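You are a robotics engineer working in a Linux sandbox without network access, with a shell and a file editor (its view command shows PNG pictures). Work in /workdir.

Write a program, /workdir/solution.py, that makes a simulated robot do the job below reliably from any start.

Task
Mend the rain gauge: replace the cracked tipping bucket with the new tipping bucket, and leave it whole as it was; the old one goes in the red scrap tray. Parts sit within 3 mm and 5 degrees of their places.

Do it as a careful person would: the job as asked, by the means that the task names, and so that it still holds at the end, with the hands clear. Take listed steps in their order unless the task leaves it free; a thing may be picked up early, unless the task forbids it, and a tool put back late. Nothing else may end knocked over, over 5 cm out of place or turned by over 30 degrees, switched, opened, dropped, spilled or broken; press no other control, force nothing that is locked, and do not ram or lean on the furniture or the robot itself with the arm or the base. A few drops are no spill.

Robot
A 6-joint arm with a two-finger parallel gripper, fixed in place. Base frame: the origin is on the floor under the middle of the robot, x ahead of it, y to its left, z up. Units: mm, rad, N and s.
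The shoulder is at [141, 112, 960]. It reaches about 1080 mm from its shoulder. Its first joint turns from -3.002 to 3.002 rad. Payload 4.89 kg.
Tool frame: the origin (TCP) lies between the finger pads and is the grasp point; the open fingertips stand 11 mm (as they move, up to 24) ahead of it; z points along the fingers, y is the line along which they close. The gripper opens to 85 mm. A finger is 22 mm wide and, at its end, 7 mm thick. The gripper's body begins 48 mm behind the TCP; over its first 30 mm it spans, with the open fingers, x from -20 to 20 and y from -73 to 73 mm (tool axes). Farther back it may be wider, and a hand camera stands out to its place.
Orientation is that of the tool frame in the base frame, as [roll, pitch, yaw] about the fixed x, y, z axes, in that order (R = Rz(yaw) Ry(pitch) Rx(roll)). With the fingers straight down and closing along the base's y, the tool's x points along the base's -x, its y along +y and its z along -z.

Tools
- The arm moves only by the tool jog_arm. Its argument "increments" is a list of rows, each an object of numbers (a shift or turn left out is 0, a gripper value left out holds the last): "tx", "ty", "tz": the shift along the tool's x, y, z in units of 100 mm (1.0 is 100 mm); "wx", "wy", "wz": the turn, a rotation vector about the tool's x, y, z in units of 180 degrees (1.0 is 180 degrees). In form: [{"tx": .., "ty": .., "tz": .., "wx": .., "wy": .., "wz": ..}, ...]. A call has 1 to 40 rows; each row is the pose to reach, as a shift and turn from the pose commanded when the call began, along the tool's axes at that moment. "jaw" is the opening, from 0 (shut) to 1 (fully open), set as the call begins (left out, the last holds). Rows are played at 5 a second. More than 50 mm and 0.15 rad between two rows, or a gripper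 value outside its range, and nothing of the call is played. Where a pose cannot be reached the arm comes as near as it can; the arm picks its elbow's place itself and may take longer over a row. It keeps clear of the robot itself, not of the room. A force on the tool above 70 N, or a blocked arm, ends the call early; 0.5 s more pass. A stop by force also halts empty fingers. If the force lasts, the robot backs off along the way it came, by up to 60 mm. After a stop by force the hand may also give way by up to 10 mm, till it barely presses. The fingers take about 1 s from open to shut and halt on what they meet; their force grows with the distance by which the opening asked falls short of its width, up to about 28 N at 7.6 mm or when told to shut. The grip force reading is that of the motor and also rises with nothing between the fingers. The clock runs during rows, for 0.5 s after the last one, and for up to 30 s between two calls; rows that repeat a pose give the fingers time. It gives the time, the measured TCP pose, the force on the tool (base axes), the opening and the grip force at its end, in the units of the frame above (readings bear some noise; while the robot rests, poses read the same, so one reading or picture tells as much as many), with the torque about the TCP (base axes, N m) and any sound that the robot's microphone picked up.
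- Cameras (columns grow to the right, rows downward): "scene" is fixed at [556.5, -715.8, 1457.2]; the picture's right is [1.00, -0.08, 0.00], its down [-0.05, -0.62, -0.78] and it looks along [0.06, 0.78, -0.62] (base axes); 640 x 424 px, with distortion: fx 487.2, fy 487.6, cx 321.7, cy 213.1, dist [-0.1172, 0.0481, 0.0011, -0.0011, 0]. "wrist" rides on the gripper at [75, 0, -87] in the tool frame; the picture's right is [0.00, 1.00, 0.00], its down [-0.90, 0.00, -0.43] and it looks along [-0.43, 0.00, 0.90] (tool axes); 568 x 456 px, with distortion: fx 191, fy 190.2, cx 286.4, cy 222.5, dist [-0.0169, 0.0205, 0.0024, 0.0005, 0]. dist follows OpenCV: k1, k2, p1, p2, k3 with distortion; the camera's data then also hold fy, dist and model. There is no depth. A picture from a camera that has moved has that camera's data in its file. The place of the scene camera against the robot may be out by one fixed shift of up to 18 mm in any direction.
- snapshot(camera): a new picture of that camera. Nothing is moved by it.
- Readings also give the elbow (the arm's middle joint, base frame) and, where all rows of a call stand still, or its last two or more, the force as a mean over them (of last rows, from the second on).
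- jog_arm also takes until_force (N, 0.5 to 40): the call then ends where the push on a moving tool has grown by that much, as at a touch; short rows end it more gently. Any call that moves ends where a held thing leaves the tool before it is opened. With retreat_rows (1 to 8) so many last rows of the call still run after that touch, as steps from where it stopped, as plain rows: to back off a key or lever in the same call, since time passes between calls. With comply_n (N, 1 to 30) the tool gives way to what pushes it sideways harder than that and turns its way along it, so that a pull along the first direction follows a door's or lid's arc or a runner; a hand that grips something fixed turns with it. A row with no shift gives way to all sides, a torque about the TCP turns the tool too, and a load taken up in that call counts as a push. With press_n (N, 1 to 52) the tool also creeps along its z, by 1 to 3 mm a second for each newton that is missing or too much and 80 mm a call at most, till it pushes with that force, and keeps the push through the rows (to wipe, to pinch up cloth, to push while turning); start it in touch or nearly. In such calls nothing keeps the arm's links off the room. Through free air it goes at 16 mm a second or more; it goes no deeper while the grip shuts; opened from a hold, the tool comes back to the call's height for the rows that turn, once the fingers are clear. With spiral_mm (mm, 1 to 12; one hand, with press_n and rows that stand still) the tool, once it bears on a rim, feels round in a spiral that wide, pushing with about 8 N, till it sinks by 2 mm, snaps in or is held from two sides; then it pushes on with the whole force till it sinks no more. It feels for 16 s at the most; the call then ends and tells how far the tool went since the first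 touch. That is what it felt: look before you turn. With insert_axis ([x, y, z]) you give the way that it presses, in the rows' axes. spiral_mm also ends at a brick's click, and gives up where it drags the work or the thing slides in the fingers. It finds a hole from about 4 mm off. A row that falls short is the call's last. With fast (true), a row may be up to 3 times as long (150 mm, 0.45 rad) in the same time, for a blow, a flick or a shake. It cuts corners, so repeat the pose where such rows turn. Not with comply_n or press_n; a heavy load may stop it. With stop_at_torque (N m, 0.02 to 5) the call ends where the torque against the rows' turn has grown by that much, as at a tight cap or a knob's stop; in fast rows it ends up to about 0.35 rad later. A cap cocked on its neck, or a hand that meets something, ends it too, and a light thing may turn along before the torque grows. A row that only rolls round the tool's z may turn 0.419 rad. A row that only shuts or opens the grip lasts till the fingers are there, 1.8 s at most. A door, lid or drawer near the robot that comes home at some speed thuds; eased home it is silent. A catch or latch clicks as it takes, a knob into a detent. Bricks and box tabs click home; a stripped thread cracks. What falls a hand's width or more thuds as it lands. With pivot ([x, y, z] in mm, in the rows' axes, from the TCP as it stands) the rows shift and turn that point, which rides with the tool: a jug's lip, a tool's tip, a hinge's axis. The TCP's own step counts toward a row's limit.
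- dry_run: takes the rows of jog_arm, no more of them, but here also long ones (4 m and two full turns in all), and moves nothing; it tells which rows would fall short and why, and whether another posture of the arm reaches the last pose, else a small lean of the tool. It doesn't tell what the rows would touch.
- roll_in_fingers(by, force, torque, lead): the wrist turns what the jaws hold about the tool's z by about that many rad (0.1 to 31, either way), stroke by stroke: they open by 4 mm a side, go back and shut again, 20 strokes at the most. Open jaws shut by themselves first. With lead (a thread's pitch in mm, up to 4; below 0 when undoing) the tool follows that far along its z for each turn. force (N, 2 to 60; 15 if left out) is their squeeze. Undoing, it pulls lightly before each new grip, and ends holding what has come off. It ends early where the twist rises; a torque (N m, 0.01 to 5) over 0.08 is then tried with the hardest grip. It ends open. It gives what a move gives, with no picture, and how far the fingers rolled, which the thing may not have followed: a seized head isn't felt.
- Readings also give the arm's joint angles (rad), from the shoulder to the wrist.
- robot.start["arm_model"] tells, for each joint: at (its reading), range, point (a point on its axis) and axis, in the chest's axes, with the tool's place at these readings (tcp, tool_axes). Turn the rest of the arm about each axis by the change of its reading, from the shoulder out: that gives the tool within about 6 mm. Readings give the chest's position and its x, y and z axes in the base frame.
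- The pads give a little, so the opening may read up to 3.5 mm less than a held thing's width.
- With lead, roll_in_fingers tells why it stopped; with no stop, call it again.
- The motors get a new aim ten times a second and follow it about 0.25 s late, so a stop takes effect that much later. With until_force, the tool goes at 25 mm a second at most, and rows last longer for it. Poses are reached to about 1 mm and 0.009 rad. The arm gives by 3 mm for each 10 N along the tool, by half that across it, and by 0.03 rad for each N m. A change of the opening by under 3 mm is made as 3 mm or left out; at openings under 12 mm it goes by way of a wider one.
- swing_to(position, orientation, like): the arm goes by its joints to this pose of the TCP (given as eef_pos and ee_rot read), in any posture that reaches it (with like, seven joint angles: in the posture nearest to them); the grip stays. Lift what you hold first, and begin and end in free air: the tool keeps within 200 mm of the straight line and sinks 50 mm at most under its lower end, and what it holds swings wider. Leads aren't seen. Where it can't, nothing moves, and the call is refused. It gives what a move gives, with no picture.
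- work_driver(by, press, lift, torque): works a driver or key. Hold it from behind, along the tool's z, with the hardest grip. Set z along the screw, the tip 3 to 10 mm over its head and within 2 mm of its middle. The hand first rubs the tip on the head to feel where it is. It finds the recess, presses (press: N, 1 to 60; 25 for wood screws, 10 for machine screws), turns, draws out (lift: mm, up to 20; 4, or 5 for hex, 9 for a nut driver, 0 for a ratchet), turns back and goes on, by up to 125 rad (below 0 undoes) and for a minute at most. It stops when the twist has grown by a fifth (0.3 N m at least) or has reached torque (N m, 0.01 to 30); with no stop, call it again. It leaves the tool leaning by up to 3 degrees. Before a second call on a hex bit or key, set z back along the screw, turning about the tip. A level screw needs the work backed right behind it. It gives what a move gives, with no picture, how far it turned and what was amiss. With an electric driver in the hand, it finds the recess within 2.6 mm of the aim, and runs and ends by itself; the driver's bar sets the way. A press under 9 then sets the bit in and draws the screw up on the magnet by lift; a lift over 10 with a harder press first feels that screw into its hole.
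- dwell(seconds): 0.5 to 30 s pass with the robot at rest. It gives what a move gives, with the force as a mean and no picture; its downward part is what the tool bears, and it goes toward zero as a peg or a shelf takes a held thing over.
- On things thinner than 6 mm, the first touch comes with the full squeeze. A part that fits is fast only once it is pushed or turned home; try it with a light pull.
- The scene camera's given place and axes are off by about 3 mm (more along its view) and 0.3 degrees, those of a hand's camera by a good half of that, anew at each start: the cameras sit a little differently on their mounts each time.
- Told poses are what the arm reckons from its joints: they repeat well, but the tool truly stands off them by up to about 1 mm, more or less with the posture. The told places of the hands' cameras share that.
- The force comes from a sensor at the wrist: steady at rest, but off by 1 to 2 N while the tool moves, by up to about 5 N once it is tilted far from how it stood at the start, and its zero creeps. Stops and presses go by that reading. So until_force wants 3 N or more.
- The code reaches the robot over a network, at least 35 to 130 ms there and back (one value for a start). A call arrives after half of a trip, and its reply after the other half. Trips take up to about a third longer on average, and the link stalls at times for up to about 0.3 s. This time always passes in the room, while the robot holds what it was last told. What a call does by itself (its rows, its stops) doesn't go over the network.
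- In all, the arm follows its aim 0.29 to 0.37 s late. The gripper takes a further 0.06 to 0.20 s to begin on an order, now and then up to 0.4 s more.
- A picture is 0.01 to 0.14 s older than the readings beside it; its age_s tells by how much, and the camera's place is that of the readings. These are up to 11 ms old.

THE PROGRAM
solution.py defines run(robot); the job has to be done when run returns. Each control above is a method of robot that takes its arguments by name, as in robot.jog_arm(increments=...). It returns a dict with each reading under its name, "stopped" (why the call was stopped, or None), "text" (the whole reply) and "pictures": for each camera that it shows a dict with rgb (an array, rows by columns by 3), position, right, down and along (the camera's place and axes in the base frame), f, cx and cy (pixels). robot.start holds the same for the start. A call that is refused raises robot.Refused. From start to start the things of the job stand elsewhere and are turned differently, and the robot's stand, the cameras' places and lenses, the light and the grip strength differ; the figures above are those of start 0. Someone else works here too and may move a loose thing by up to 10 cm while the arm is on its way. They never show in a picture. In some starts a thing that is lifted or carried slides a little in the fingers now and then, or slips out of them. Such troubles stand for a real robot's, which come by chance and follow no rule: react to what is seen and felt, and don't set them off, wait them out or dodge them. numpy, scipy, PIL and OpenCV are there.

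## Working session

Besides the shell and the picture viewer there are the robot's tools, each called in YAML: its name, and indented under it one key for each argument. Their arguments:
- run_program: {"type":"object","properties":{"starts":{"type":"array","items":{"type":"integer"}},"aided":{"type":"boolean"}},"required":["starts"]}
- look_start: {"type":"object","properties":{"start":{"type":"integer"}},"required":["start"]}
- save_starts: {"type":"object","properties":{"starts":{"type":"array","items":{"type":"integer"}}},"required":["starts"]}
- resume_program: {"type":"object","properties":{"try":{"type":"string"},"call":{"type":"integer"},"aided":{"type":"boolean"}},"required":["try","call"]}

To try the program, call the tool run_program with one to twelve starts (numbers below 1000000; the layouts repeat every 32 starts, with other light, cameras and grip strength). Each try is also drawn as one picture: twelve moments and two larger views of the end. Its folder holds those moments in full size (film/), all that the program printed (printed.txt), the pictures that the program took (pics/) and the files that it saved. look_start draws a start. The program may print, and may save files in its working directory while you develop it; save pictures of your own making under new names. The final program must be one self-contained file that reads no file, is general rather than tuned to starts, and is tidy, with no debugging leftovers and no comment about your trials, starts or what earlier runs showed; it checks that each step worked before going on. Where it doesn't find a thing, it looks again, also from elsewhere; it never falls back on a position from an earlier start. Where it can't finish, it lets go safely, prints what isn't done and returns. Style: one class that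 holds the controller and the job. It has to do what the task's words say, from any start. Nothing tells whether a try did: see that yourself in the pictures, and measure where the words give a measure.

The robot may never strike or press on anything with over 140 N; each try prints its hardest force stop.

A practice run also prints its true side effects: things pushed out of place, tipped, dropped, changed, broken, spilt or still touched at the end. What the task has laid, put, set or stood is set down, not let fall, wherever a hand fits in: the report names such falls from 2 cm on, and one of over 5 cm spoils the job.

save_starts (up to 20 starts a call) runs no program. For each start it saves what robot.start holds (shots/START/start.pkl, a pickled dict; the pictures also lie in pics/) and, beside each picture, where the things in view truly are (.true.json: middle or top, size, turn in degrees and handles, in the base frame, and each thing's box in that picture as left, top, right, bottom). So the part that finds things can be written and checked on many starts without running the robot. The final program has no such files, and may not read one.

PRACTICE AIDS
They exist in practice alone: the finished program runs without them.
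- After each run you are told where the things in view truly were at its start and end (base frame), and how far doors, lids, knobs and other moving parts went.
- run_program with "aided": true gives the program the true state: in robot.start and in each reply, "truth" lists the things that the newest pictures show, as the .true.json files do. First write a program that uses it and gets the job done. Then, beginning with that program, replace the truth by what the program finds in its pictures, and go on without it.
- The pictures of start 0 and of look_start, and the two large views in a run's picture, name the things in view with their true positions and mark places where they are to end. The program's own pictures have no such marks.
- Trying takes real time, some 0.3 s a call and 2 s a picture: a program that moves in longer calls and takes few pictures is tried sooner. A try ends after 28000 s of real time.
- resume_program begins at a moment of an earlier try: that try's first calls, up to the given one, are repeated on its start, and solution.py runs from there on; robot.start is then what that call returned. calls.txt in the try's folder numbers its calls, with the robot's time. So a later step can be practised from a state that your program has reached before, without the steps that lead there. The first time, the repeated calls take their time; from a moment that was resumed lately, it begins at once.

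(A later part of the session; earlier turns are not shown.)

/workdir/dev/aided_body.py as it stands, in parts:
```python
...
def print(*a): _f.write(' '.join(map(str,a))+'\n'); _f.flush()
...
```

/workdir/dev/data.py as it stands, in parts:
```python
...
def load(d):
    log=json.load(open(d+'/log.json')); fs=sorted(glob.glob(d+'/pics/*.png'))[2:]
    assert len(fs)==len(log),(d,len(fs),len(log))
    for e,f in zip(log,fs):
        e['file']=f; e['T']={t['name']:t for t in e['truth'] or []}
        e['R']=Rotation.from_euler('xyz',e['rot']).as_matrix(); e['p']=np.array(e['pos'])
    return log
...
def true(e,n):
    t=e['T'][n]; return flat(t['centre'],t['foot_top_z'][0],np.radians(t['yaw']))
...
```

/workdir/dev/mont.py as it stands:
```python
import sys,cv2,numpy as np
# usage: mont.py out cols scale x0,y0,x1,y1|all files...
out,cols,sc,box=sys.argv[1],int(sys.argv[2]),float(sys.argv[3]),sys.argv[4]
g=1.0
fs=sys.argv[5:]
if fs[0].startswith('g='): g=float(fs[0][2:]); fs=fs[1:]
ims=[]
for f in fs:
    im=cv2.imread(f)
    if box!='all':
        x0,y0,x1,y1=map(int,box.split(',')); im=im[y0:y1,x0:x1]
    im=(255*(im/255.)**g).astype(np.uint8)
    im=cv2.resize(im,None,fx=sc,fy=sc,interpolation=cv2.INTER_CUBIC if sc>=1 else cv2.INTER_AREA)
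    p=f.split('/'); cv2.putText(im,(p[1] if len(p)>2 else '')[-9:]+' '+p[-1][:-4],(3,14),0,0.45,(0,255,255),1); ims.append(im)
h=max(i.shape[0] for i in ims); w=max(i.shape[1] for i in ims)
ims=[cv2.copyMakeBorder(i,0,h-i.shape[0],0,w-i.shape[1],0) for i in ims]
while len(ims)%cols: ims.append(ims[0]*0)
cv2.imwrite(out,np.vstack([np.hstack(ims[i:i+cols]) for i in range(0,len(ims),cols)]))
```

```bash
cd /workdir; ls runs runs/009_start2; cat runs/009_start2/trace.txt | cut -c1-200 | head -150
```

```text
runs:
003_start0
004_start0
005_start0
006_start0
007_start28
008_start28
009_start1
009_start12
009_start17
009_start18
009_start2
009_start29
009_start3
009_start4
009_start5
009_start6
010_start2
011_start2
012_start2

runs/009_start2:
calls.txt
film
film.png
log.json
pics
printed.txt
solution.py
trace.txt
survey t=5.1 p=[466.5, 591.7, 1010.0] e=[-0.3 -0.7  0. ] r=[4. 0. 1.] F=[0.1, 0.4, 0.0] w=85.3 g=0.1  
survey t=6.7 p=[466.9, 592.1, 939.9] e=[ 0.1 -0.3 -0.1] r=[4. 0. 1.] F=[0.9, 0.2, 0.6] w=85.3 g=0.1  
side t=12.0 p=[341.0, 693.2, 885.1] e=[0.  0.2 0.1] r=[-4. -1. -3.] F=[0.6, -0.5, 0.3] w=85.3 g=0.0  
 t=16.1 p=[340.8, 693.1, 879.3] e=[-0.2  0.1 -0.7] r=[-3.  3.  4.] F=[0.2, -0.2, 0.5] w=85.3 g=0.0  
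over funnel cover t=17.2 p=[340.8, 693.1, 879.3] e=[-0.2  0.1 -0.6] r=[-3.  3.  4.] F=[-0.2, -0.2, 0.6] w=85.3 g=0.2  
look t=18.3 p=[341.0, 693.1, 876.5] e=[0.  0.1 0.5] r=[-0. -4. -5.] F=[0.4, -0.2, 0.0] w=85.3 g=0.0  
pre t=19.6 p=[341.3, 692.5, 837.0] e=[ 0.3 -0.5  0. ] r=[-0. -4. -5.] F=[0.4, 0.0, -0.3] w=85.3 g=0.1  
down t=21.5 p=[341.2, 692.5, 811.5] e=[ 0.2 -0.5 -0.5] r=[-0. -4. -5.] F=[0.3, -0.4, 0.2] w=85.3 g=0.1  
jaw t=23.2 p=[340.9, 692.8, 811.9] e=[-0.1 -0.1  0. ] r=[-1.  2.  2.] F=[-0.2, -0.2, 0.3] w=54.1 g=35.3  
  inhand gripped funnel cover [-0.2  0.1 17.9] tilt 0 yaw 0.0 seen
pull t=25.2 p=[340.8, 693.0, 826.2] e=[-0.2  0.1  0.2] r=[-1.  2.  2.] F=[-0.3, -0.3, -1.1] w=54.1 g=35.5  ['heard: pop']
lift t=26.6 p=[340.9, 692.6, 868.3] e=[-0.1 -0.3  0.3] r=[-1.  2.  2.] F=[0.6, 0.2, -1.3] w=54.1 g=35.5  
  inhand lifted funnel cover [-0.3  0.3 18.3] tilt 0 yaw 0.0 seen
spot (np.float64(-427.61455921745926), array([525.58281013, 661.21657345]), np.float64(4.729842272904633), np.float64(61.49137850567563))
carry t=29.9 p=[525.5, 661.0, 867.4] e=[-0.1 -0.2 -0.6] r=[-2. -6. -2.] F=[0.2, 0.2, -0.8] w=54.1 g=35.5  
  inhand carried funnel cover [-0.  -0.4 17.4] tilt 0 yaw 0.0 seen
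lower t=32.2 p=[525.6, 661.2, 808.0] e=[ 0. -0.  0.] r=[-2. -6. -2.] F=[0.5, 0.3, -0.5] w=54.1 g=36.1  
  inhand hover funnel cover [ 0.2 -0.3 18. ] tilt 0 yaw 0.0 seen
touch t=35.0 p=[525.6, 661.3, 795.9] e=[0.  0.1 3.9] r=[-2. -1. -3.] F=[0.6, -0.1, 0.7] w=54.1 g=35.1 STOP 
  inhand down funnel cover [ 0.3 -0.4 17.9] tilt 0 yaw 0.0 seen
jaw t=36.8 p=[525.7, 661.3, 795.9] e=[0.1 0.1 0. ] r=[ 0. -1. -1.] F=[0.8, 0.1, 0.6] w=84.7 g=0.0  
clear t=38.4 p=[525.5, 661.3, 846.3] e=[-0.1  0.1  0.3] r=[ 0. -3. -1.] F=[0.6, 0.1, -0.1] w=84.7 g=0.2  
jaw t=39.5 p=[525.4, 661.2, 846.1] e=[-0.2 -0.   0. ] r=[ 0. -1. -1.] F=[0.7, -0.3, -0.1] w=84.7 g=0.0  
  left {'name': 'funnel cover', 'centre': [526.0, 661.0, 778.0], 'size': [124.0, 54.0, 80.0], 'yaw': -89.0, 'tilt': 0, 'foot_top_z': [738.0, 818.0]}
 t=40.6 p=[525.3, 661.1, 867.3] e=[-0.2 -0.1 -0.7] r=[-2. -1. -1.] F=[0.3, 0.4, -0.8] w=84.7 g=0.0  
over pivot clip t=43.5 p=[341.2, 692.4, 867.9] e=[ 0.2 -0.6  0. ] r=[ 1. -1.  2.] F=[0.0, 0.3, -0.2] w=84.7 g=0.0  
look t=44.8 p=[340.4, 692.9, 830.4] e=[-0.6 -0.1  0.4] r=[ 1. -1.  4.] F=[1.3, -0.2, 0.6] w=84.7 g=0.1  
pre t=46.0 p=[341.2, 692.5, 816.9] e=[ 0.2 -0.5 -0.1] r=[0. 0. 4.] F=[0.2, 0.2, 0.0] w=70.0 g=0.0  
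down t=47.8 p=[340.7, 693.0, 791.7] e=[-0.3  0.  -0.3] r=[0. 0. 4.] F=[0.6, 0.0, 0.4] w=70.0 g=0.2  
jaw t=50.1 p=[340.9, 692.8, 791.9] e=[-0.  -0.2 -0. ] r=[-0. -3.  4.] F=[1.1, 0.0, 0.7] w=45.9 g=35.3  
  inhand gripped pivot clip [-0.2  0.1 10.9] tilt 0 yaw 0.0 seen
pull t=52.1 p=[340.9, 692.9, 805.7] e=[-0.  -0.1 -0.3] r=[-0. -3.  4.] F=[0.4, -0.1, -1.0] w=45.9 g=35.2  ['heard: pop']
lift t=53.4 p=[340.9, 692.8, 835.4] e=[-0.  -0.2  0.4] r=[-1. -1.  4.] F=[-0.4, 0.2, -0.5] w=45.9 g=35.1  
  inhand lifted pivot clip [-0.2  0.1 11.4] tilt 0 yaw 0.0 seen
spot (np.float64(-409.8811820270687), array([320.85051608, 357.59725956]), np.float64(4.729842272904633), np.float64(74.58886224208791))
 t=55.0 p=[341.1, 693.0, 862.7] e=[0.2 0.  0.7] r=[-0. -3.  4.] F=[-0.1, 0.0, 0.0] w=45.9 g=34.5  
carry t=58.5 p=[320.5, 357.6, 861.7] e=[-0.4  0.  -0.3] r=[-0.  4.  3.] F=[0.6, 0.1, 0.0] w=45.9 g=35.4  
  inhand carried pivot clip [-0.4  0.5 10.7] tilt 0 yaw 0.0 seen
lower t=61.2 p=[320.1, 358.0, 783.6] e=[-0.8  0.4 -0.4] r=[-0.  2.  2.] F=[0.9, -0.1, 0.5] w=45.9 g=35.2  
  inhand hover pivot clip [-0.   0.1 10.6] tilt 0 yaw 0.0 seen
touch t=64.3 p=[319.9, 357.9, 770.0] e=[-1.   0.3  4. ] r=[-0.  2.  2.] F=[0.1, 0.4, 1.7] w=45.9 g=35.4 STOP 
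  inhand down pivot clip [-0.1 -0.1 11. ] tilt 0 yaw 0.0 seen
jaw t=66.0 p=[319.9, 357.9, 770.0] e=[-1.   0.3  0. ] r=[-0.  2.  2.] F=[0.2, 0.3, 0.2] w=70.0 g=0.1  
clear t=67.7 p=[320.0, 357.9, 819.9] e=[-0.7  0.2 -0.1] r=[-0.  2.  2.] F=[0.6, -0.2, -0.5] w=70.0 g=0.0  
jaw t=69.1 p=[320.0, 357.9, 819.9] e=[-0.5  0.2 -0.1] r=[-0.  2. -7.] F=[0.2, 0.3, -0.6] w=84.7 g=0.2  
  left {'name': 'pivot clip', 'centre': [320.0, 358.0, 759.0], 'size': [16.0, 46.0, 42.0], 'yaw': -89.0, 'tilt': 0, 'foot_top_z': [738.0, 780.0]}
 t=70.5 p=[320.9, 357.8, 867.8] e=[ 0.5  0.1 -0.2] r=[-0.  2. -7.] F=[0.5, -0.3, -0.4] w=84.7 g=0.1  
over cracked tipping bucket t=73.9 p=[341.0, 692.9, 867.7] e=[ 0.  -0.1 -0.3] r=[ 0.  6. -0.] F=[0.2, 0.2, -0.1] w=84.7 g=0.1  
look t=75.3 p=[341.0, 693.0, 817.9] e=[ 0.   0.  -0.1] r=[ 4.  0. -0.] F=[0.7, -0.5, 1.0] w=84.7 g=0.1  
pre t=76.4 p=[340.7, 692.7, 828.8] e=[-0.3 -0.3  0.3] r=[ 5. -0. -0.] F=[0.3, 0.1, -0.5] w=45.9 g=0.0  
down t=78.2 p=[340.8, 693.0, 803.8] e=[-0.2  0.   0.3] r=[ 5. -0. -0.] F=[0.0, 0.3, 0.5] w=45.9 g=0.0  
jaw t=80.0 p=[340.8, 693.0, 804.0] e=[-0.2  0.   0.4] r=[ 4.  0. -0.] F=[-0.2, 0.3, 1.1] w=24.1 g=35.5  
  inhand gripped cracked tipping bucket [-0.1 -0.2 25. ] tilt 0 yaw 0.0 seen
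pull t=81.9 p=[341.2, 692.9, 817.2] e=[ 0.3 -0.1 -0.3] r=[ 5. -0. -0.] F=[0.5, -0.3, -0.4] w=24.1 g=35.7  
lift t=83.3 p=[341.1, 692.9, 862.1] e=[ 0.2 -0.1  0.1] r=[-2.  1. -0.] F=[0.5, -0.2, -0.3] w=24.1 g=35.5  
  inhand lifted cracked tipping bucket [-0.   0.2 25.1] tilt 0 yaw 0.0 seen
 t=86.5 p=[498.0, 460.8, 862.6] e=[ 0.  -0.2  0.6] r=[-5. -1.  4.] F=[0.3, 0.3, 0.3] w=24.1 g=35.8  
  inhand tray [-0.3  0.  24.6] tilt 0 yaw 0.0 seen
carry t=87.6 p=[497.9, 461.0, 862.5] e=[-0.1  0.   0.5] r=[-5. -1.  4.] F=[0.4, 0.4, 0.0] w=24.1 g=35.6  
  inhand carried cracked tipping bucket [-0.1 -0.1 24.5] tilt 0 yaw 0.0 seen
lower t=90.1 p=[497.8, 461.0, 792.3] e=[-0.2  0.   0.8] r=[-5. -1.  4.] F=[0.4, 0.4, 0.1] w=24.1 g=35.9  
  inhand hover cracked tipping bucket [-0.1 -0.2 24.3] tilt 0 yaw 0.0 seen
touch t=93.2 p=[498.7, 461.6, 778.2] e=[0.7 0.6 4.7] r=[-5. -1.  4.] F=[0.6, -0.1, 0.9] w=24.1 g=35.0 STOP 
  inhand down cracked tipping bucket [-0.5 -0.3 24.2] tilt 0 yaw 0.0 seen
jaw t=94.7 p=[498.7, 461.6, 778.2] e=[0.7 0.6 0. ] r=[-5. -1.  4.] F=[0.3, -0.1, 0.2] w=43.9 g=0.1  
clear t=96.4 p=[497.9, 461.4, 827.7] e=[-0.2  0.3  0.2] r=[-5. -1.  4.] F=[0.3, 0.3, -0.5] w=43.9 g=0.1  
jaw t=98.0 p=[497.9, 461.4, 827.7] e=[-0.2  0.2  0.2] r=[-5. -1.  4.] F=[0.1, 0.5, -0.4] w=85.3 g=0.0  
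  left {'name': 'cracked tipping bucket', 'centre': [498.0, 462.0, 753.0], 'size': [72.0, 37.0, 23.0], 'yaw': -90.0, 'tilt': 0, 'foot_top_z': [742.0, 765.0]}
 t=99.3 p=[498.2, 461.5, 867.9] e=[ 0.1  0.3 -0.1] r=[-5. -1.  4.] F=[0.4, 0.6, -0.8] w=85.3 g=0.1  
 t=102.4 p=[341.3, 693.1, 868.5] e=[0.3 0.1 0.5] r=[-1.  1. -0.] F=[0.6, 0.0, 0.6] w=85.3 g=0.0  
 t=103.7 p=[341.8, 693.4, 815.1] e=[0.7 0.4 0.1] r=[-1.  1. -0.] F=[0.9, 0.4, 0.1] w=85.3 g=0.0  
 t=105.0 p=[341.4, 693.2, 862.5] e=[0.2 0.1 0.5] r=[-0. -0. -0.] F=[0.4, -0.4, -0.2] w=85.3 g=0.1  
over new tipping bucket t=109.2 p=[319.3, 486.9, 861.6] e=[ 0.3 -0.1 -0.5] r=[ 1. -4.  0.] F=[1.1, 0.5, 0.2] w=85.3 g=0.1  
look t=110.9 p=[319.0, 486.9, 802.1] e=[ 0.  -0.1 -0.9] r=[4. 3. 0.] F=[0.1, 0.4, 0.3] w=85.3 g=0.0  
pre t=112.0 p=[319.0, 487.0, 798.6] e=[0.  0.  0.1] r=[ 5.  2. -2.] F=[0.6, 0.3, 0.3] w=56.1 g=0.0  
down t=113.9 p=[319.3, 487.4, 773.3] e=[ 0.3  0.4 -0.2] r=[-2. -2. -2.] F=[0.4, 0.1, 0.1] w=56.1 g=0.1  
jaw t=115.8 p=[319.3, 487.4, 773.5] e=[0.2 0.3 0. ] r=[-2. -2. -2.] F=[0.3, 0.4, 0.5] w=24.1 g=36.2  
  inhand gripped new tipping bucket [-0.7 -0.1 23.5] tilt 0 yaw 0.0 seen
pull t=117.8 p=[319.4, 487.1, 787.1] e=[ 0.3 -0.  -0.4] r=[-2. -2. -2.] F=[0.5, -0.2, -0.6] w=24.1 g=35.5  
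lift t=119.6 p=[318.9, 486.8, 862.1] e=[-0.2 -0.3  0.1] r=[-2. -2. -2.] F=[-0.3, 0.2, -0.6] w=24.1 g=35.8  
  inhand lifted new tipping bucket [-0.2 -0.2 24.1] tilt 0 yaw 0.0 seen
carry t=124.0 p=[341.8, 693.3, 862.1] e=[0.8 0.3 0.1] r=[ 5.  6. -3.] F=[-0.2, -0.5, -0.4] w=24.1 g=36.3  
  inhand carried new tipping bucket [-0.6  0.3 24.1] tilt 0 yaw 0.0 seen
lower t=125.9 p=[341.3, 693.1, 817.9] e=[0.3 0.1 0.4] r=[ 3.  5. -2.] F=[0.5, -0.2, 0.1] w=24.1 g=35.8  
  inhand hover new tipping bucket [ 0.3 -0.  23.9] tilt 0 yaw 0.0 seen
seat t=129.0 p=[341.0, 692.6, 804.1] e=[ 0.  -0.4  0.1] r=[ 3.  5. -2.] F=[-0.8, -0.4, -0.2] w=24.1 g=35.5  
  inhand down new tipping bucket [-0.3  0.2 24.1] tilt 0 yaw 0.0 seen
jaw t=130.6 p=[340.9, 692.7, 804.1] e=[-0.1 -0.3  0.1] r=[-4. -0. -2.] F=[0.2, 0.4, -0.2] w=43.9 g=0.1  
clear t=132.2 p=[341.0, 692.9, 853.8] e=[ 0.  -0.   0.3] r=[-4. -0. -2.] F=[-0.2, -0.1, -0.6] w=43.9 g=0.1  
jaw t=133.9 p=[341.2, 692.6, 853.7] e=[ 0.2 -0.3  0.1] r=[ 4.  4. -1.] F=[-0.3, 0.2, 0.1] w=85.3 g=0.0  
  left {'name': 'new tipping bucket', 'centre': [341.0, 693.0, 779.0], 'size': [72.0, 37.0, 23.0], 'yaw': -145.0, 'tilt': 0, 'foot_top_z': [768.0, 791.0]}
 t=135.0 p=[341.1, 693.0, 868.3] e=[0.1 0.1 0.3] r=[ 4.  4. -1.] F=[0.5, 0.2, -0.4] w=85.3 g=0.1  
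over pivot clip t=138.5 p=[320.2, 357.8, 867.8] e=[ 0.2 -0.2 -0.3] r=[ 0. -4.  3.] F=[0.0, 0.2, 0.3] w=85.3 g=0.1  
look t=140.0 p=[320.3, 358.0, 808.0] e=[0.3 0.  0. ] r=[ 0. -4.  3.] F=[-0.2, 0.5, -0.5] w=85.3 g=0.0  
pre t=141.2 p=[320.2, 357.9, 795.3] e=[ 0.2 -0.1  0.3] r=[ 0. -4.  3.] F=[0.3, -0.4, 0.4] w=70.0 g=0.0  
down t=143.0 p=[319.4, 357.5, 769.8] e=[-0.6 -0.5 -0.2] r=[ 0. -4.  3.] F=[0.5, -0.1, -0.1] w=70.0 g=0.1  
jaw t=145.3 p=[320.4, 358.2, 770.1] e=[0.5 0.3 0.1] r=[-2. -2. -2.] F=[0.2, 0.3, 0.4] w=45.9 g=34.9  
  inhand gripped pivot clip [ 0.2  0.4 11.1] tilt 0 yaw 0.0 seen
pull t=147.3 p=[320.0, 358.0, 783.4] e=[ 0.   0.  -0.6] r=[-2. -2. -2.] F=[0.2, -0.6, -0.4] w=45.9 g=35.7  
lift t=149.3 p=[320.1, 358.0, 862.3] e=[0.1 0.  0.3] r=[-2. -2. -2.] F=[0.2, -0.2, -0.2] w=45.9 g=35.3  
  inhand lifted pivot clip [-0.   0.1 11.3] tilt 0 yaw 0.0 seen
carry t=152.9 p=[341.7, 692.7, 862.1] e=[ 0.7 -0.3  0.1] r=[-1.  3.  2.] F=[0.1, -0.2, -0.4] w=45.9 g=35.6  
  inhand carried pivot clip [ 0.4  0.6 11.1] tilt 0 yaw 0.0 seen
lower t=155.2 p=[342.1, 693.0, 806.2] e=[1.1 0.  0.2] r=[-1.  3.  2.] F=[0.4, -0.1, -0.3] w=45.9 g=35.0  
  inhand hover pivot clip [ 0.   0.1 11.2] tilt 0 yaw 0.0 seen
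touch t=158.1 p=[341.7, 692.8, 793.2] e=[ 0.7 -0.2  5.2] r=[-1.  3.  2.] F=[0.1, 0.1, 0.4] w=45.9 g=35.3 STOP 
  inhand down pivot clip [ 0.4  0.6 11.2] tilt 0 yaw 0.0 seen
press t=159.6 p=[341.7, 693.0, 793.0] e=[0.7 0.  3.8] r=[-1.  3.  2.] F=[-1.4, -1.7, 8.4] w=45.9 g=35.6  
press t=160.9 p=[341.0, 692.9, 791.9] e=[ 0.  -0.1  5.7] r=[-3.  2.  2.] F=[-3.5, -4.7, 12.7] w=45.9 g=35.2  ['heard: snap']
ease t=161.9 p=[341.0, 693.0, 792.0] e=[0.  0.  0.1] r=[-3.  2.  2.] F=[-1.7, -1.5, 1.6] w=45.9 g=35.8  
jaw t=163.4 p=[342.0, 693.2, 792.2] e=[1.  0.2 0.3] r=[5. 5. 2.] F=[0.6, 0.0, 0.2] w=70.0 g=0.0  
clear t=165.0 p=[341.7, 693.2, 841.7] e=[ 0.5  0.2 -0.3] r=[5. 5. 2.] F=[0.1, 0.0, -0.2] w=70.0 g=0.0  
jaw t=166.1 p=[341.7, 693.3, 841.7] e=[ 0.4  0.2 -0.2] r=[-3.  2. -7.] F=[0.0, 0.1, -0.2] w=84.7 g=0.0  
  left {'name': 'pivot clip', 'centre': [341.0, 693.0, 781.0], 'size': [16.0, 46.0, 42.0], 'yaw': -145.0, 'tilt': 0, 'foot_top_z': [760.0, 802.0]}
 t=167.2 p=[341.9, 693.4, 867.7] e=[ 0.5  0.3 -0.3] r=[-0. -0.  2.] F=[0.6, 0.0, -0.4] w=84.7 g=0.1  
over funnel cover t=170.1 p=[526.3, 660.7, 867.4] e=[ 0.3 -0.3 -0.5] r=[-3.  2. -1.] F=[0.4, -0.1, -0.3] w=84.7 g=0.0  
look t=171.2 p=[526.1, 660.9, 860.1] e=[ 0.1 -0.1  0.1] r=[-3.  2. -2.] F=[1.0, -0.2, 0.2] w=84.7 g=0.0  
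pre t=172.6 p=[526.2, 660.6, 820.6] e=[ 0.2 -0.4 -0.4] r=[-3.  2. -2.] F=[-0.1, 0.0, 0.0] w=84.7 g=0.0  
down t=174.4 p=[526.3, 660.9, 796.2] e=[ 0.3 -0.1  0.2] r=[-3.  2. -2.] F=[0.2, -0.4, 0.5] w=84.7 g=0.1  
jaw t=176.8 p=[525.9, 660.6, 796.5] e=[-0.2 -0.4  0.5] r=[ 0. -2. -2.] F=[-0.4, 0.2, 1.9] w=54.1 g=35.3  
  inhand gripped funnel cover [-0.4 -0.1 18.5] tilt 0 yaw 0.0 seen
pull t=178.8 p=[526.4, 661.0, 810.2] e=[0.4 0.1 0.2] r=[ 0. -2. -2.] F=[0.4, 0.6, -1.3] w=54.1 g=35.2  
lift t=180.4 p=[525.9, 660.8, 867.7] e=[-0.1 -0.1 -0.3] r=[ 0. -2. -2.] F=[0.4, -0.4, -1.2] w=54.1 g=35.0  
  inhand lifted funnel cover [-0.2 -0.1 18.7] tilt 0 yaw 0.0 seen
carry t=183.3 p=[340.6, 693.5, 867.5] e=[-0.4  0.5 -0.5] r=[-1.  1.  4.] F=[0.9, 0.3, -1.1] w=54.1 g=35.5  
  inhand carried funnel cover [-0.7  0.2 18.5] tilt 0 yaw 0.0 seen
lower t=185.3 p=[341.1, 693.1, 824.2] e=[0.1 0.1 0.2] r=[-0. -0.  4.] F=[0.9, -0.2, -0.3] w=54.1 g=35.5  
  inhand hover funnel cover [ 0.1 -0.  18.2] tilt 0 yaw 0.0 seen
touch t=187.8 p=[340.7, 692.9, 813.9] e=[-0.3 -0.1  5.9] r=[-0. -0.  4.] F=[0.2, -0.6, 0.4] w=54.1 g=35.9 STOP 
  inhand down funnel cover [-0.3 -0.1 18.9] tilt 0 yaw 0.0 seen
press t=189.3 p=[340.8, 693.0, 813.6] e=[-0.2  0.   3.7] r=[-0. -0.  4.] F=[-0.7, -1.7, 8.2] w=54.1 g=35.5  
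press t=190.6 p=[340.9, 693.1, 813.5] e=[-0.1  0.1  6.6] r=[-0. -0.  4.] F=[-1.5, -3.1, 14.2] w=54.1 g=35.7  
press t=191.8 p=[340.7, 692.7, 812.5] e=[-0.3 -0.3  8.6] r=[-1.  1.  4.] F=[-2.6, -6.2, 16.7] w=54.1 g=35.6  ['heard: snap']
ease t=192.9 p=[340.7, 692.7, 812.5] e=[-0.3 -0.3  0. ] r=[-1.  1.  4.] F=[-1.8, -2.2, 0.6] w=54.1 g=35.5  
jaw t=194.5 p=[341.6, 693.1, 812.6] e=[0.6 0.1 0.1] r=[-1.  1.  4.] F=[0.0, 0.0, -0.3] w=84.7 g=0.0  
clear t=196.2 p=[341.6, 693.1, 861.6] e=[ 0.5  0.1 -0.4] r=[-0. -0.  4.] F=[0.2, -0.3, -0.6] w=84.7 g=0.0  
jaw t=197.3 p=[341.5, 693.0, 861.4] e=[ 0.3 -0.  -0.5] r=[-1.  1.  4.] F=[0.2, -0.1, -0.5] w=84.7 g=0.1  
  left {'name': 'funnel cover', 'centre': [341.0, 693.0, 794.0], 'size': [124.0, 54.0, 80.0], 'yaw': -145.0, 'tilt': 0, 'foot_top_z': [754.0, 834.0]}
 t=198.4 p=[341.1, 692.9, 867.6] e=[-0.2 -0.1 -0.4] r=[-1.  2. -5.] F=[0.6, 0.1, -0.4] w=84.7 g=0.2  
```

View /workdir/start0/pics/000_scene.png

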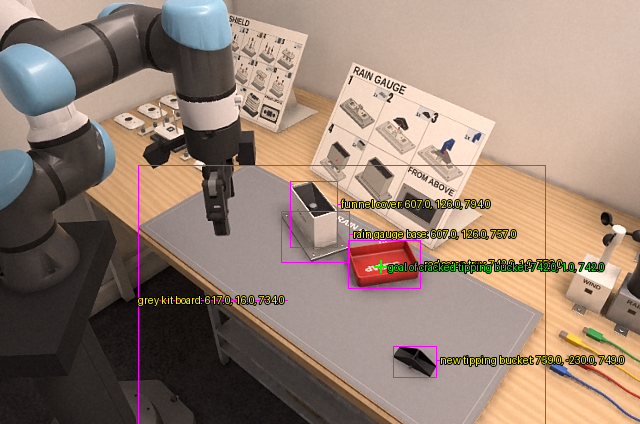

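```bash
cd /workdir; python3 - <<'E'
import sys; sys.path.insert(0,'dev')
from data import *
log=load('runs/009_start2')
for i,e in enumerate(log): print(i,e['tag'],e['file'].split('/')[-1],e['pos'],e['width'])
E
python3 dev/mont.py /tmp/m.png 4 0.7 all $(ls runs/009_start2/pics/*.png | sed -n '3,18p')
```

```text
0 survey 003_wrist.png [466.5, 591.7, 1010.0] 85.3
1 survey 005_wrist.png [466.9, 592.1, 939.9] 85.3
2 side cover 008_wrist.png [341.0, 693.2, 885.1] 85.3
3 high funnel cover 012_wrist.png [340.8, 693.1, 879.3] 85.3
4 look funnel cover 014_wrist.png [341.0, 693.1, 876.5] 85.3
5 at funnel cover 017_wrist.png [341.2, 692.5, 811.5] 85.3
6 gripped funnel cover 020_wrist.png [340.9, 692.8, 811.9] 54.1
7 lifted funnel cover 023_wrist.png [340.9, 692.6, 868.3] 54.1
8 carried funnel cover 026_wrist.png [525.5, 661.0, 867.4] 54.1
9 hover funnel cover 028_wrist.png [525.6, 661.2, 808.0] 54.1
10 down funnel cover 031_wrist.png [525.6, 661.3, 795.9] 54.1
11 left funnel cover 035_wrist.png [525.4, 661.2, 846.1] 84.7
12 high pivot clip 039_wrist.png [341.2, 692.4, 867.9] 84.7
13 look pivot clip 041_wrist.png [340.4, 692.9, 830.4] 84.7
14 at pivot clip 045_wrist.png [340.7, 693.0, 791.7] 70.0
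15 gripped pivot clip 047_wrist.png [340.9, 692.8, 791.9] 45.9
16 lifted pivot clip 051_wrist.png [340.9, 692.8, 835.4] 45.9
17 carried pivot clip 055_wrist.png [320.5, 357.6, 861.7] 45.9
18 hover pivot clip 057_wrist.png [320.1, 358.0, 783.6] 45.9
19 down pivot clip 060_wrist.png [319.9, 357.9, 770.0] 45.9
20 left pivot clip 064_wrist.png [320.0, 357.9, 819.9] 84.7
21 high cracked tipping bucket 068_wrist.png [341.0, 692.9, 867.7] 84.7
22 look cracked tipping bucket 070_wrist.png [341.0, 693.0, 817.9] 84.7
23 at cracked tipping bucket 074_wrist.png [340.8, 693.0, 803.8] 45.9
24 gripped cracked tipping bucket 076_wrist.png [340.8, 693.0, 804.0] 24.1
25 lifted cracked tipping bucket 080_wrist.png [341.1, 692.9, 862.1] 24.1
26 tray 082_wrist.png [498.0, 460.8, 862.6] 24.1
27 carried cracked tipping bucket 085_wrist.png [497.9, 461.0, 862.5] 24.1
28 hover cracked tipping bucket 087_wrist.png [497.8, 461.0, 792.3] 24.1
29 down cracked tipping bucket 090_wrist.png [498.7, 461.6, 778.2] 24.1
30 left cracked tipping bucket 094_wrist.png [497.9, 461.4, 827.7] 85.3
31 empty seat 099_wrist.png [341.8, 693.4, 815.1] 85.3
32 high new tipping bucket 103_wrist.png [319.3, 486.9, 861.6] 85.3
33 look new tipping bucket 106_wrist.png [319.0, 486.9, 802.1] 85.3
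34 at new tipping bucket 109_wrist.png [319.3, 487.4, 773.3] 56.1
35 gripped new tipping bucket 111_wrist.png [319.3, 487.4, 773.5] 24.1
36 lifted new tipping bucket 115_wrist.png [318.9, 486.8, 862.1] 24.1
37 carried new tipping bucket 117_wrist.png [341.8, 693.3, 862.1] 24.1
38 hover new tipping bucket 120_wrist.png [341.3, 693.1, 817.9] 24.1
39 down new tipping bucket 122_wrist.png [341.0, 692.6, 804.1] 24.1
40 left new tipping bucket 127_wrist.png [341.2, 692.6, 853.7] 85.3
41 high pivot clip 131_wrist.png [320.2, 357.8, 867.8] 85.3
42 look pivot clip 133_wrist.png [320.3, 358.0, 808.0] 85.3
43 at pivot clip 136_wrist.png [319.4, 357.5, 769.8] 70.0
44 gripped pivot clip 138_wrist.png [320.4, 358.2, 770.1] 45.9
45 lifted pivot clip 142_wrist.png [320.1, 358.0, 862.3] 45.9
46 carried pivot clip 144_wrist.png [341.7, 692.7, 862.1] 45.9
47 hover pivot clip 147_wrist.png [342.1, 693.0, 806.2] 45.9
48 down pivot clip 149_wrist.png [341.7, 692.8, 793.2] 45.9
49 left pivot clip 157_wrist.png [341.7, 693.3, 841.7] 84.7
50 high funnel cover 160_wrist.png [526.3, 660.7, 867.4] 84.7
51 look funnel cover 162_wrist.png [526.1, 660.9, 860.1] 84.7
52 at funnel cover 166_wrist.png [526.3, 660.9, 796.2] 84.7
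53 gripped funnel cover 168_wrist.png [525.9, 660.6, 796.5] 54.1
54 lifted funnel cover 171_wrist.png [525.9, 660.8, 867.7] 54.1
55 carried funnel cover 173_wrist.png [340.6, 693.5, 867.5] 54.1
56 hover funnel cover 176_wrist.png [341.1, 693.1, 824.2] 54.1
57 down funnel cover 178_wrist.png [340.7, 692.9, 813.9] 54.1
58 left funnel cover 187_wrist.png [341.5, 693.0, 861.4] 84.7
```

View /tmp/m.png

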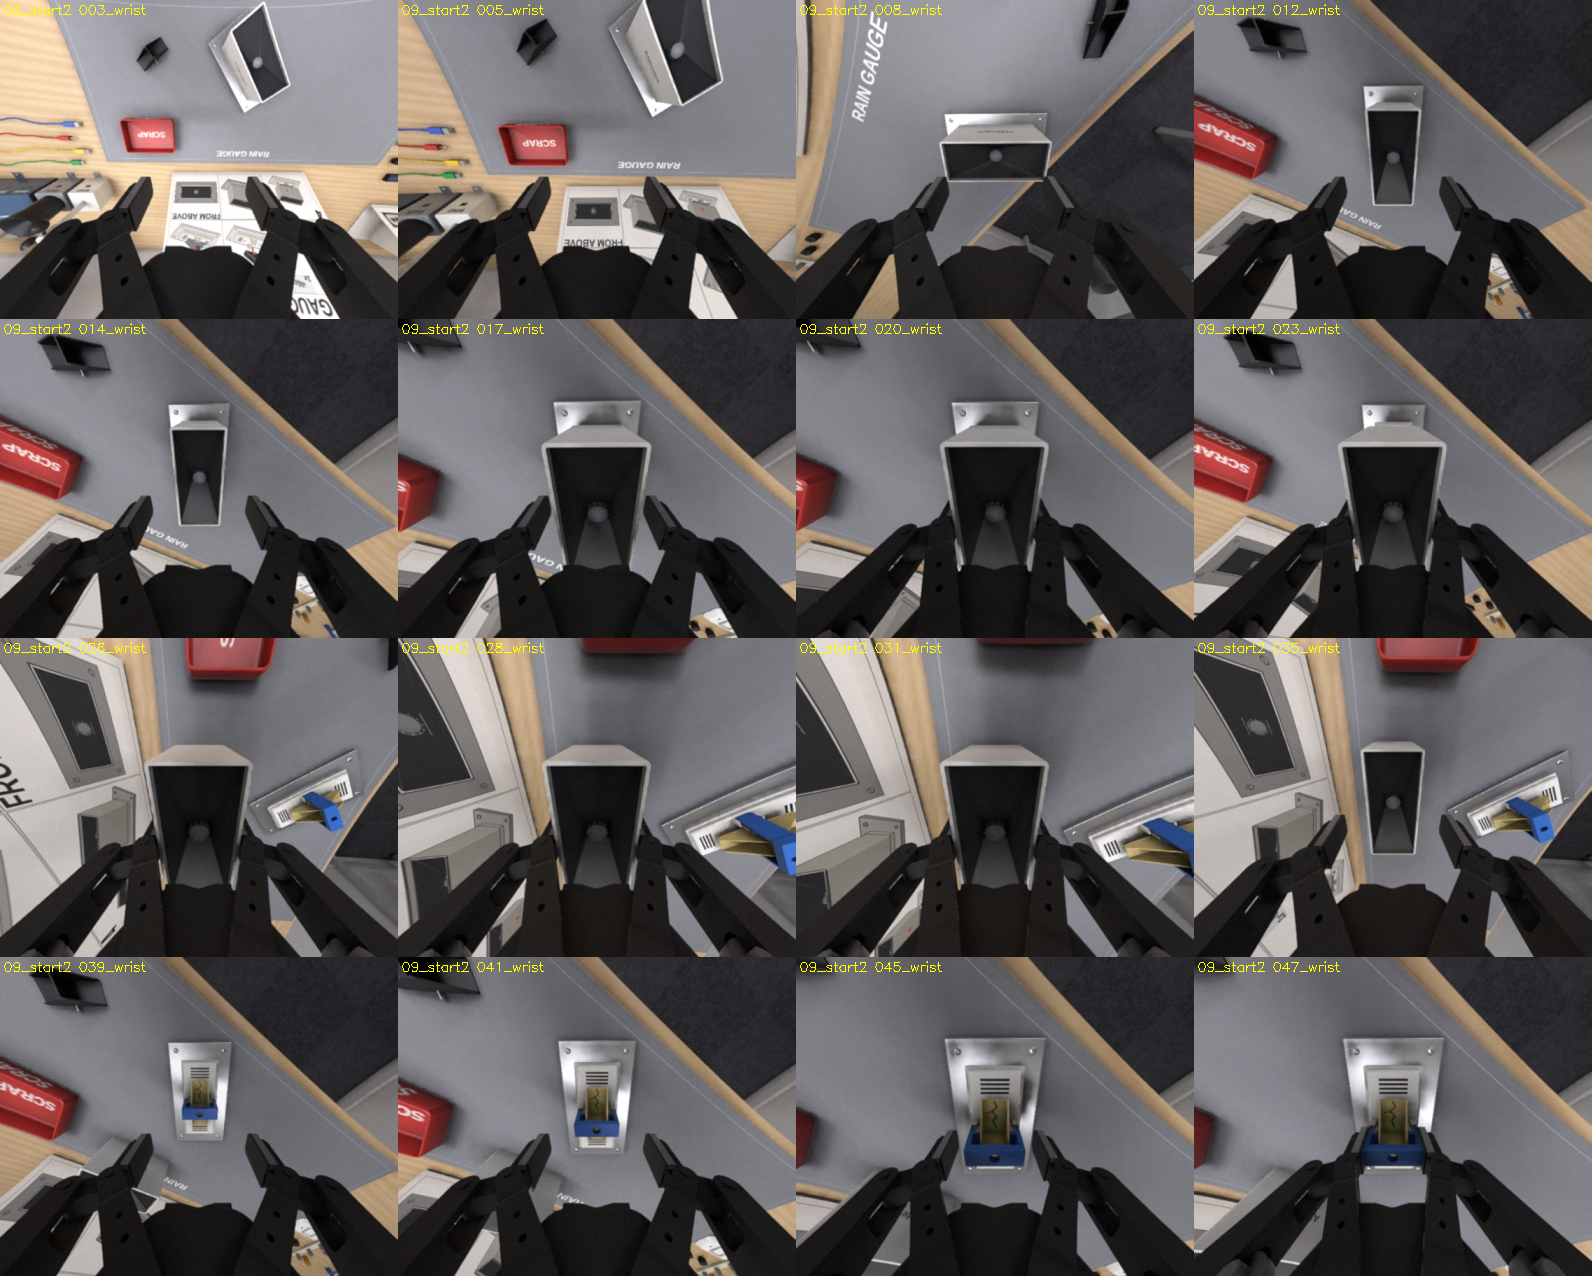

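```bash
cd /workdir; python3 dev/mont.py /tmp/m.png 5 0.9 110,30,460,370 $(ls runs/009_start2/pics/*.png | sed -n '19,43p'); python3 - <<'E'
import json,numpy as np
for s in range(32):
    T={x['name']:x for c in('scene','wrist') for x in json.load(open(f'shots/{s}/pics/000_{c}.true.json'))['things']}
    import pickle
    st=pickle.load(open(f'shots/{s}/start.pkl','rb'))
    ax=np.array(st['arm_model']['point'][0][:2])
    out=[]
    for n in('rain gauge base','red scrap tray','new tipping bucket','grey kit board'):
        if n in T:
            c=np.array(T[n]['centre'][:2]); out.append(f"{n[:6]} {c} r={np.linalg.norm(c-ax):.0f} yaw={T[n]['yaw']:.0f}")
        else: out.append(n[:6]+' ---')
    print(s,np.round(ax),np.round(st['eef_pos']),' | '.join(out))
E
```

```text
0 [60.  0.] [ 463. -127. 1013.] rain g [607. 126.] r=561 yaw=-69 | red sc [742.   1.] r=682 yaw=-173 | new ti [ 759. -230.] r=736 yaw=-40 | grey k [617.  16.] r=557 yaw=-45
1 [60.  0.] [ 399. -418. 1029.] rain g [ 748. -488.] r=843 yaw=162 | red sc [ 398. -542.] r=639 yaw=-180 | new ti [ 608. -557.] r=781 yaw=72 | grey k [ 658. -451.] r=749 yaw=-180
2 [60.  0.] [  34.  620. 1064.] rain g [341. 693.] r=748 yaw=-145 | red sc --- | new ti [319. 487.] r=552 yaw=-53 | grey k ---
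3 [60.  0.] [ 240.  436. 1058.] rain g [318. 834.] r=873 yaw=-87 | red sc --- | new ti [343. 643.] r=703 yaw=14 | grey k ---
4 [60.  0.] [ 403. -396. 1102.] rain g [ 688. -614.] r=878 yaw=178 | red sc [ 389. -594.] r=679 yaw=-180 | new ti [ 417. -500.] r=614 yaw=162 | grey k ---
5 [60.  0.] [ 542.  122. 1062.] rain g [378. 669.] r=741 yaw=-94 | red sc --- | new ti [377. 476.] r=572 yaw=-94 | grey k ---
6 [60.  0.] [ 465. -379. 1031.] rain g [ 817. -400.] r=856 yaw=132 | red sc [ 615. -538.] r=773 yaw=180 | new ti [ 673. -437.] r=753 yaw=-109 | grey k ---
7 [60.  0.] [ -76.  511. 1050.] rain g [355. 790.] r=843 yaw=-79 | red sc --- | new ti [320. 568.] r=625 yaw=-9 | grey k ---
8 [60.  0.] [ 468.   -4. 1015.] rain g [ 764. -440.] r=830 yaw=165 | red sc --- | new ti [ 458. -364.] r=539 yaw=-136 | grey k ---
9 [60.  0.] [ 313.  407. 1064.] rain g [488. 624.] r=757 yaw=-85 | red sc [488. 415.] r=596 yaw=-90 | new ti [298. 441.] r=501 yaw=83 | grey k [398. 675.] r=755 yaw=-90
10 [60.  0.] [ 502. -327. 1049.] rain g [ 823. -430.] r=876 yaw=-140 | red sc [ 615. -588.] r=809 yaw=180 | new ti [ 667. -404.] r=729 yaw=95 | grey k ---
11 [60.  0.] [ 378. -214. 1062.] rain g [ 776. -411.] r=826 yaw=159 | red sc --- | new ti [ 567. -399.] r=645 yaw=-60 | grey k ---
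12 [60.  0.] [  72. -508. 1030.] rain g [ 627. -470.] r=736 yaw=-179 | red sc --- | new ti [ 487. -456.] r=625 yaw=-122 | grey k ---
13 [60.  0.] [ 464. -138. 1044.] rain g [ 739. -413.] r=795 yaw=170 | red sc --- | new ti [ 499. -355.] r=565 yaw=85 | grey k ---
14 [60.  0.] [ 343.  280. 1013.] rain g [490. 748.] r=863 yaw=-76 | red sc [488. 515.] r=670 yaw=-90 | new ti [320. 646.] r=696 yaw=-89 | grey k ---
15 [60.  0.] [ 556. -162. 1043.] rain g [ 755. -567.] r=897 yaw=-134 | red sc --- | new ti [ 599. -463.] r=711 yaw=-74 | grey k ---
16 [60.  0.] [ 491.  222. 1120.] rain g [457. 783.] r=878 yaw=-122 | red sc --- | new ti [317. 565.] r=621 yaw=98 | grey k ---
17 [60.  0.] [ 321.  357. 1012.] rain g [319. 737.] r=781 yaw=-64 | red sc [321. 536.] r=596 yaw=141 | new ti [476. 696.] r=811 yaw=84 | grey k ---
18 [60.  0.] [-144.  588. 1015.] rain g [318. 799.] r=840 yaw=-123 | red sc --- | new ti [486. 774.] r=883 yaw=116 | grey k ---
19 [60.  0.] [ 331.  369. 1105.] rain g [470. 799.] r=898 yaw=-131 | red sc [424. 460.] r=587 yaw=-107 | new ti [468. 628.] r=749 yaw=150 | grey k ---
20 [60.  0.] [ 399. -311. 1017.] rain g [ 810. -397.] r=849 yaw=162 | red sc --- | new ti [ 572. -342.] r=616 yaw=96 | grey k ---
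21 [60.  0.] [ 101.  549. 1082.] rain g [360. 825.] r=878 yaw=-44 | red sc [384. 521.] r=614 yaw=28 | new ti [263. 611.] r=644 yaw=-105 | grey k ---
22 [60.  0.] [ 353.  376. 1113.] rain g [305. 656.] r=700 yaw=-103 | red sc --- | new ti [253. 451.] r=491 yaw=-146 | grey k ---
23 [60.  0.] [ 619.  -34. 1030.] rain g [ 705. -494.] r=812 yaw=153 | red sc --- | new ti [ 522. -344.] r=576 yaw=138 | grey k ---
24 [60.  0.] [ 255. -570. 1023.] rain g [ 727. -492.] r=829 yaw=128 | red sc [ 446. -510.] r=640 yaw=47 | new ti [ 459. -370.] r=544 yaw=-118 | grey k ---
25 [60.  0.] [ 584.  190. 1050.] rain g [455. 704.] r=807 yaw=-90 | red sc [482. 405.] r=585 yaw=-90 | new ti [256. 434.] r=476 yaw=-168 | grey k ---
26 [60.  0.] [ 336.  447. 1069.] rain g [357. 767.] r=822 yaw=-51 | red sc [488. 511.] r=667 yaw=-90 | new ti [350. 539.] r=612 yaw=-132 | grey k ---
27 [60.  0.] [ 447.  377. 1013.] rain g [406. 824.] r=894 yaw=-111 | red sc [450. 539.] r=665 yaw=117 | new ti [491. 676.] r=802 yaw=28 | grey k [398. 725.] r=800 yaw=-90
28 [60.  0.] [  50.  468. 1013.] rain g [397. 839.] r=904 yaw=-70 | red sc --- | new ti [294. 678.] r=717 yaw=134 | grey k ---
29 [60.  0.] [ 464. -424. 1062.] rain g [ 742. -581.] r=896 yaw=-177 | red sc [ 565. -638.] r=814 yaw=180 | new ti [ 679. -455.] r=768 yaw=-26 | grey k ---
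30 [60.  0.] [ 103. -484. 1071.] rain g [ 645. -514.] r=779 yaw=-151 | red sc --- | new ti [ 446. -427.] r=576 yaw=17 | grey k ---
31 [60.  0.] [ 588.  -56. 1052.] rain g [ 758. -445.] r=828 yaw=-133 | red sc --- | new ti [ 677. -599.] r=860 yaw=34 | grey k ---
```

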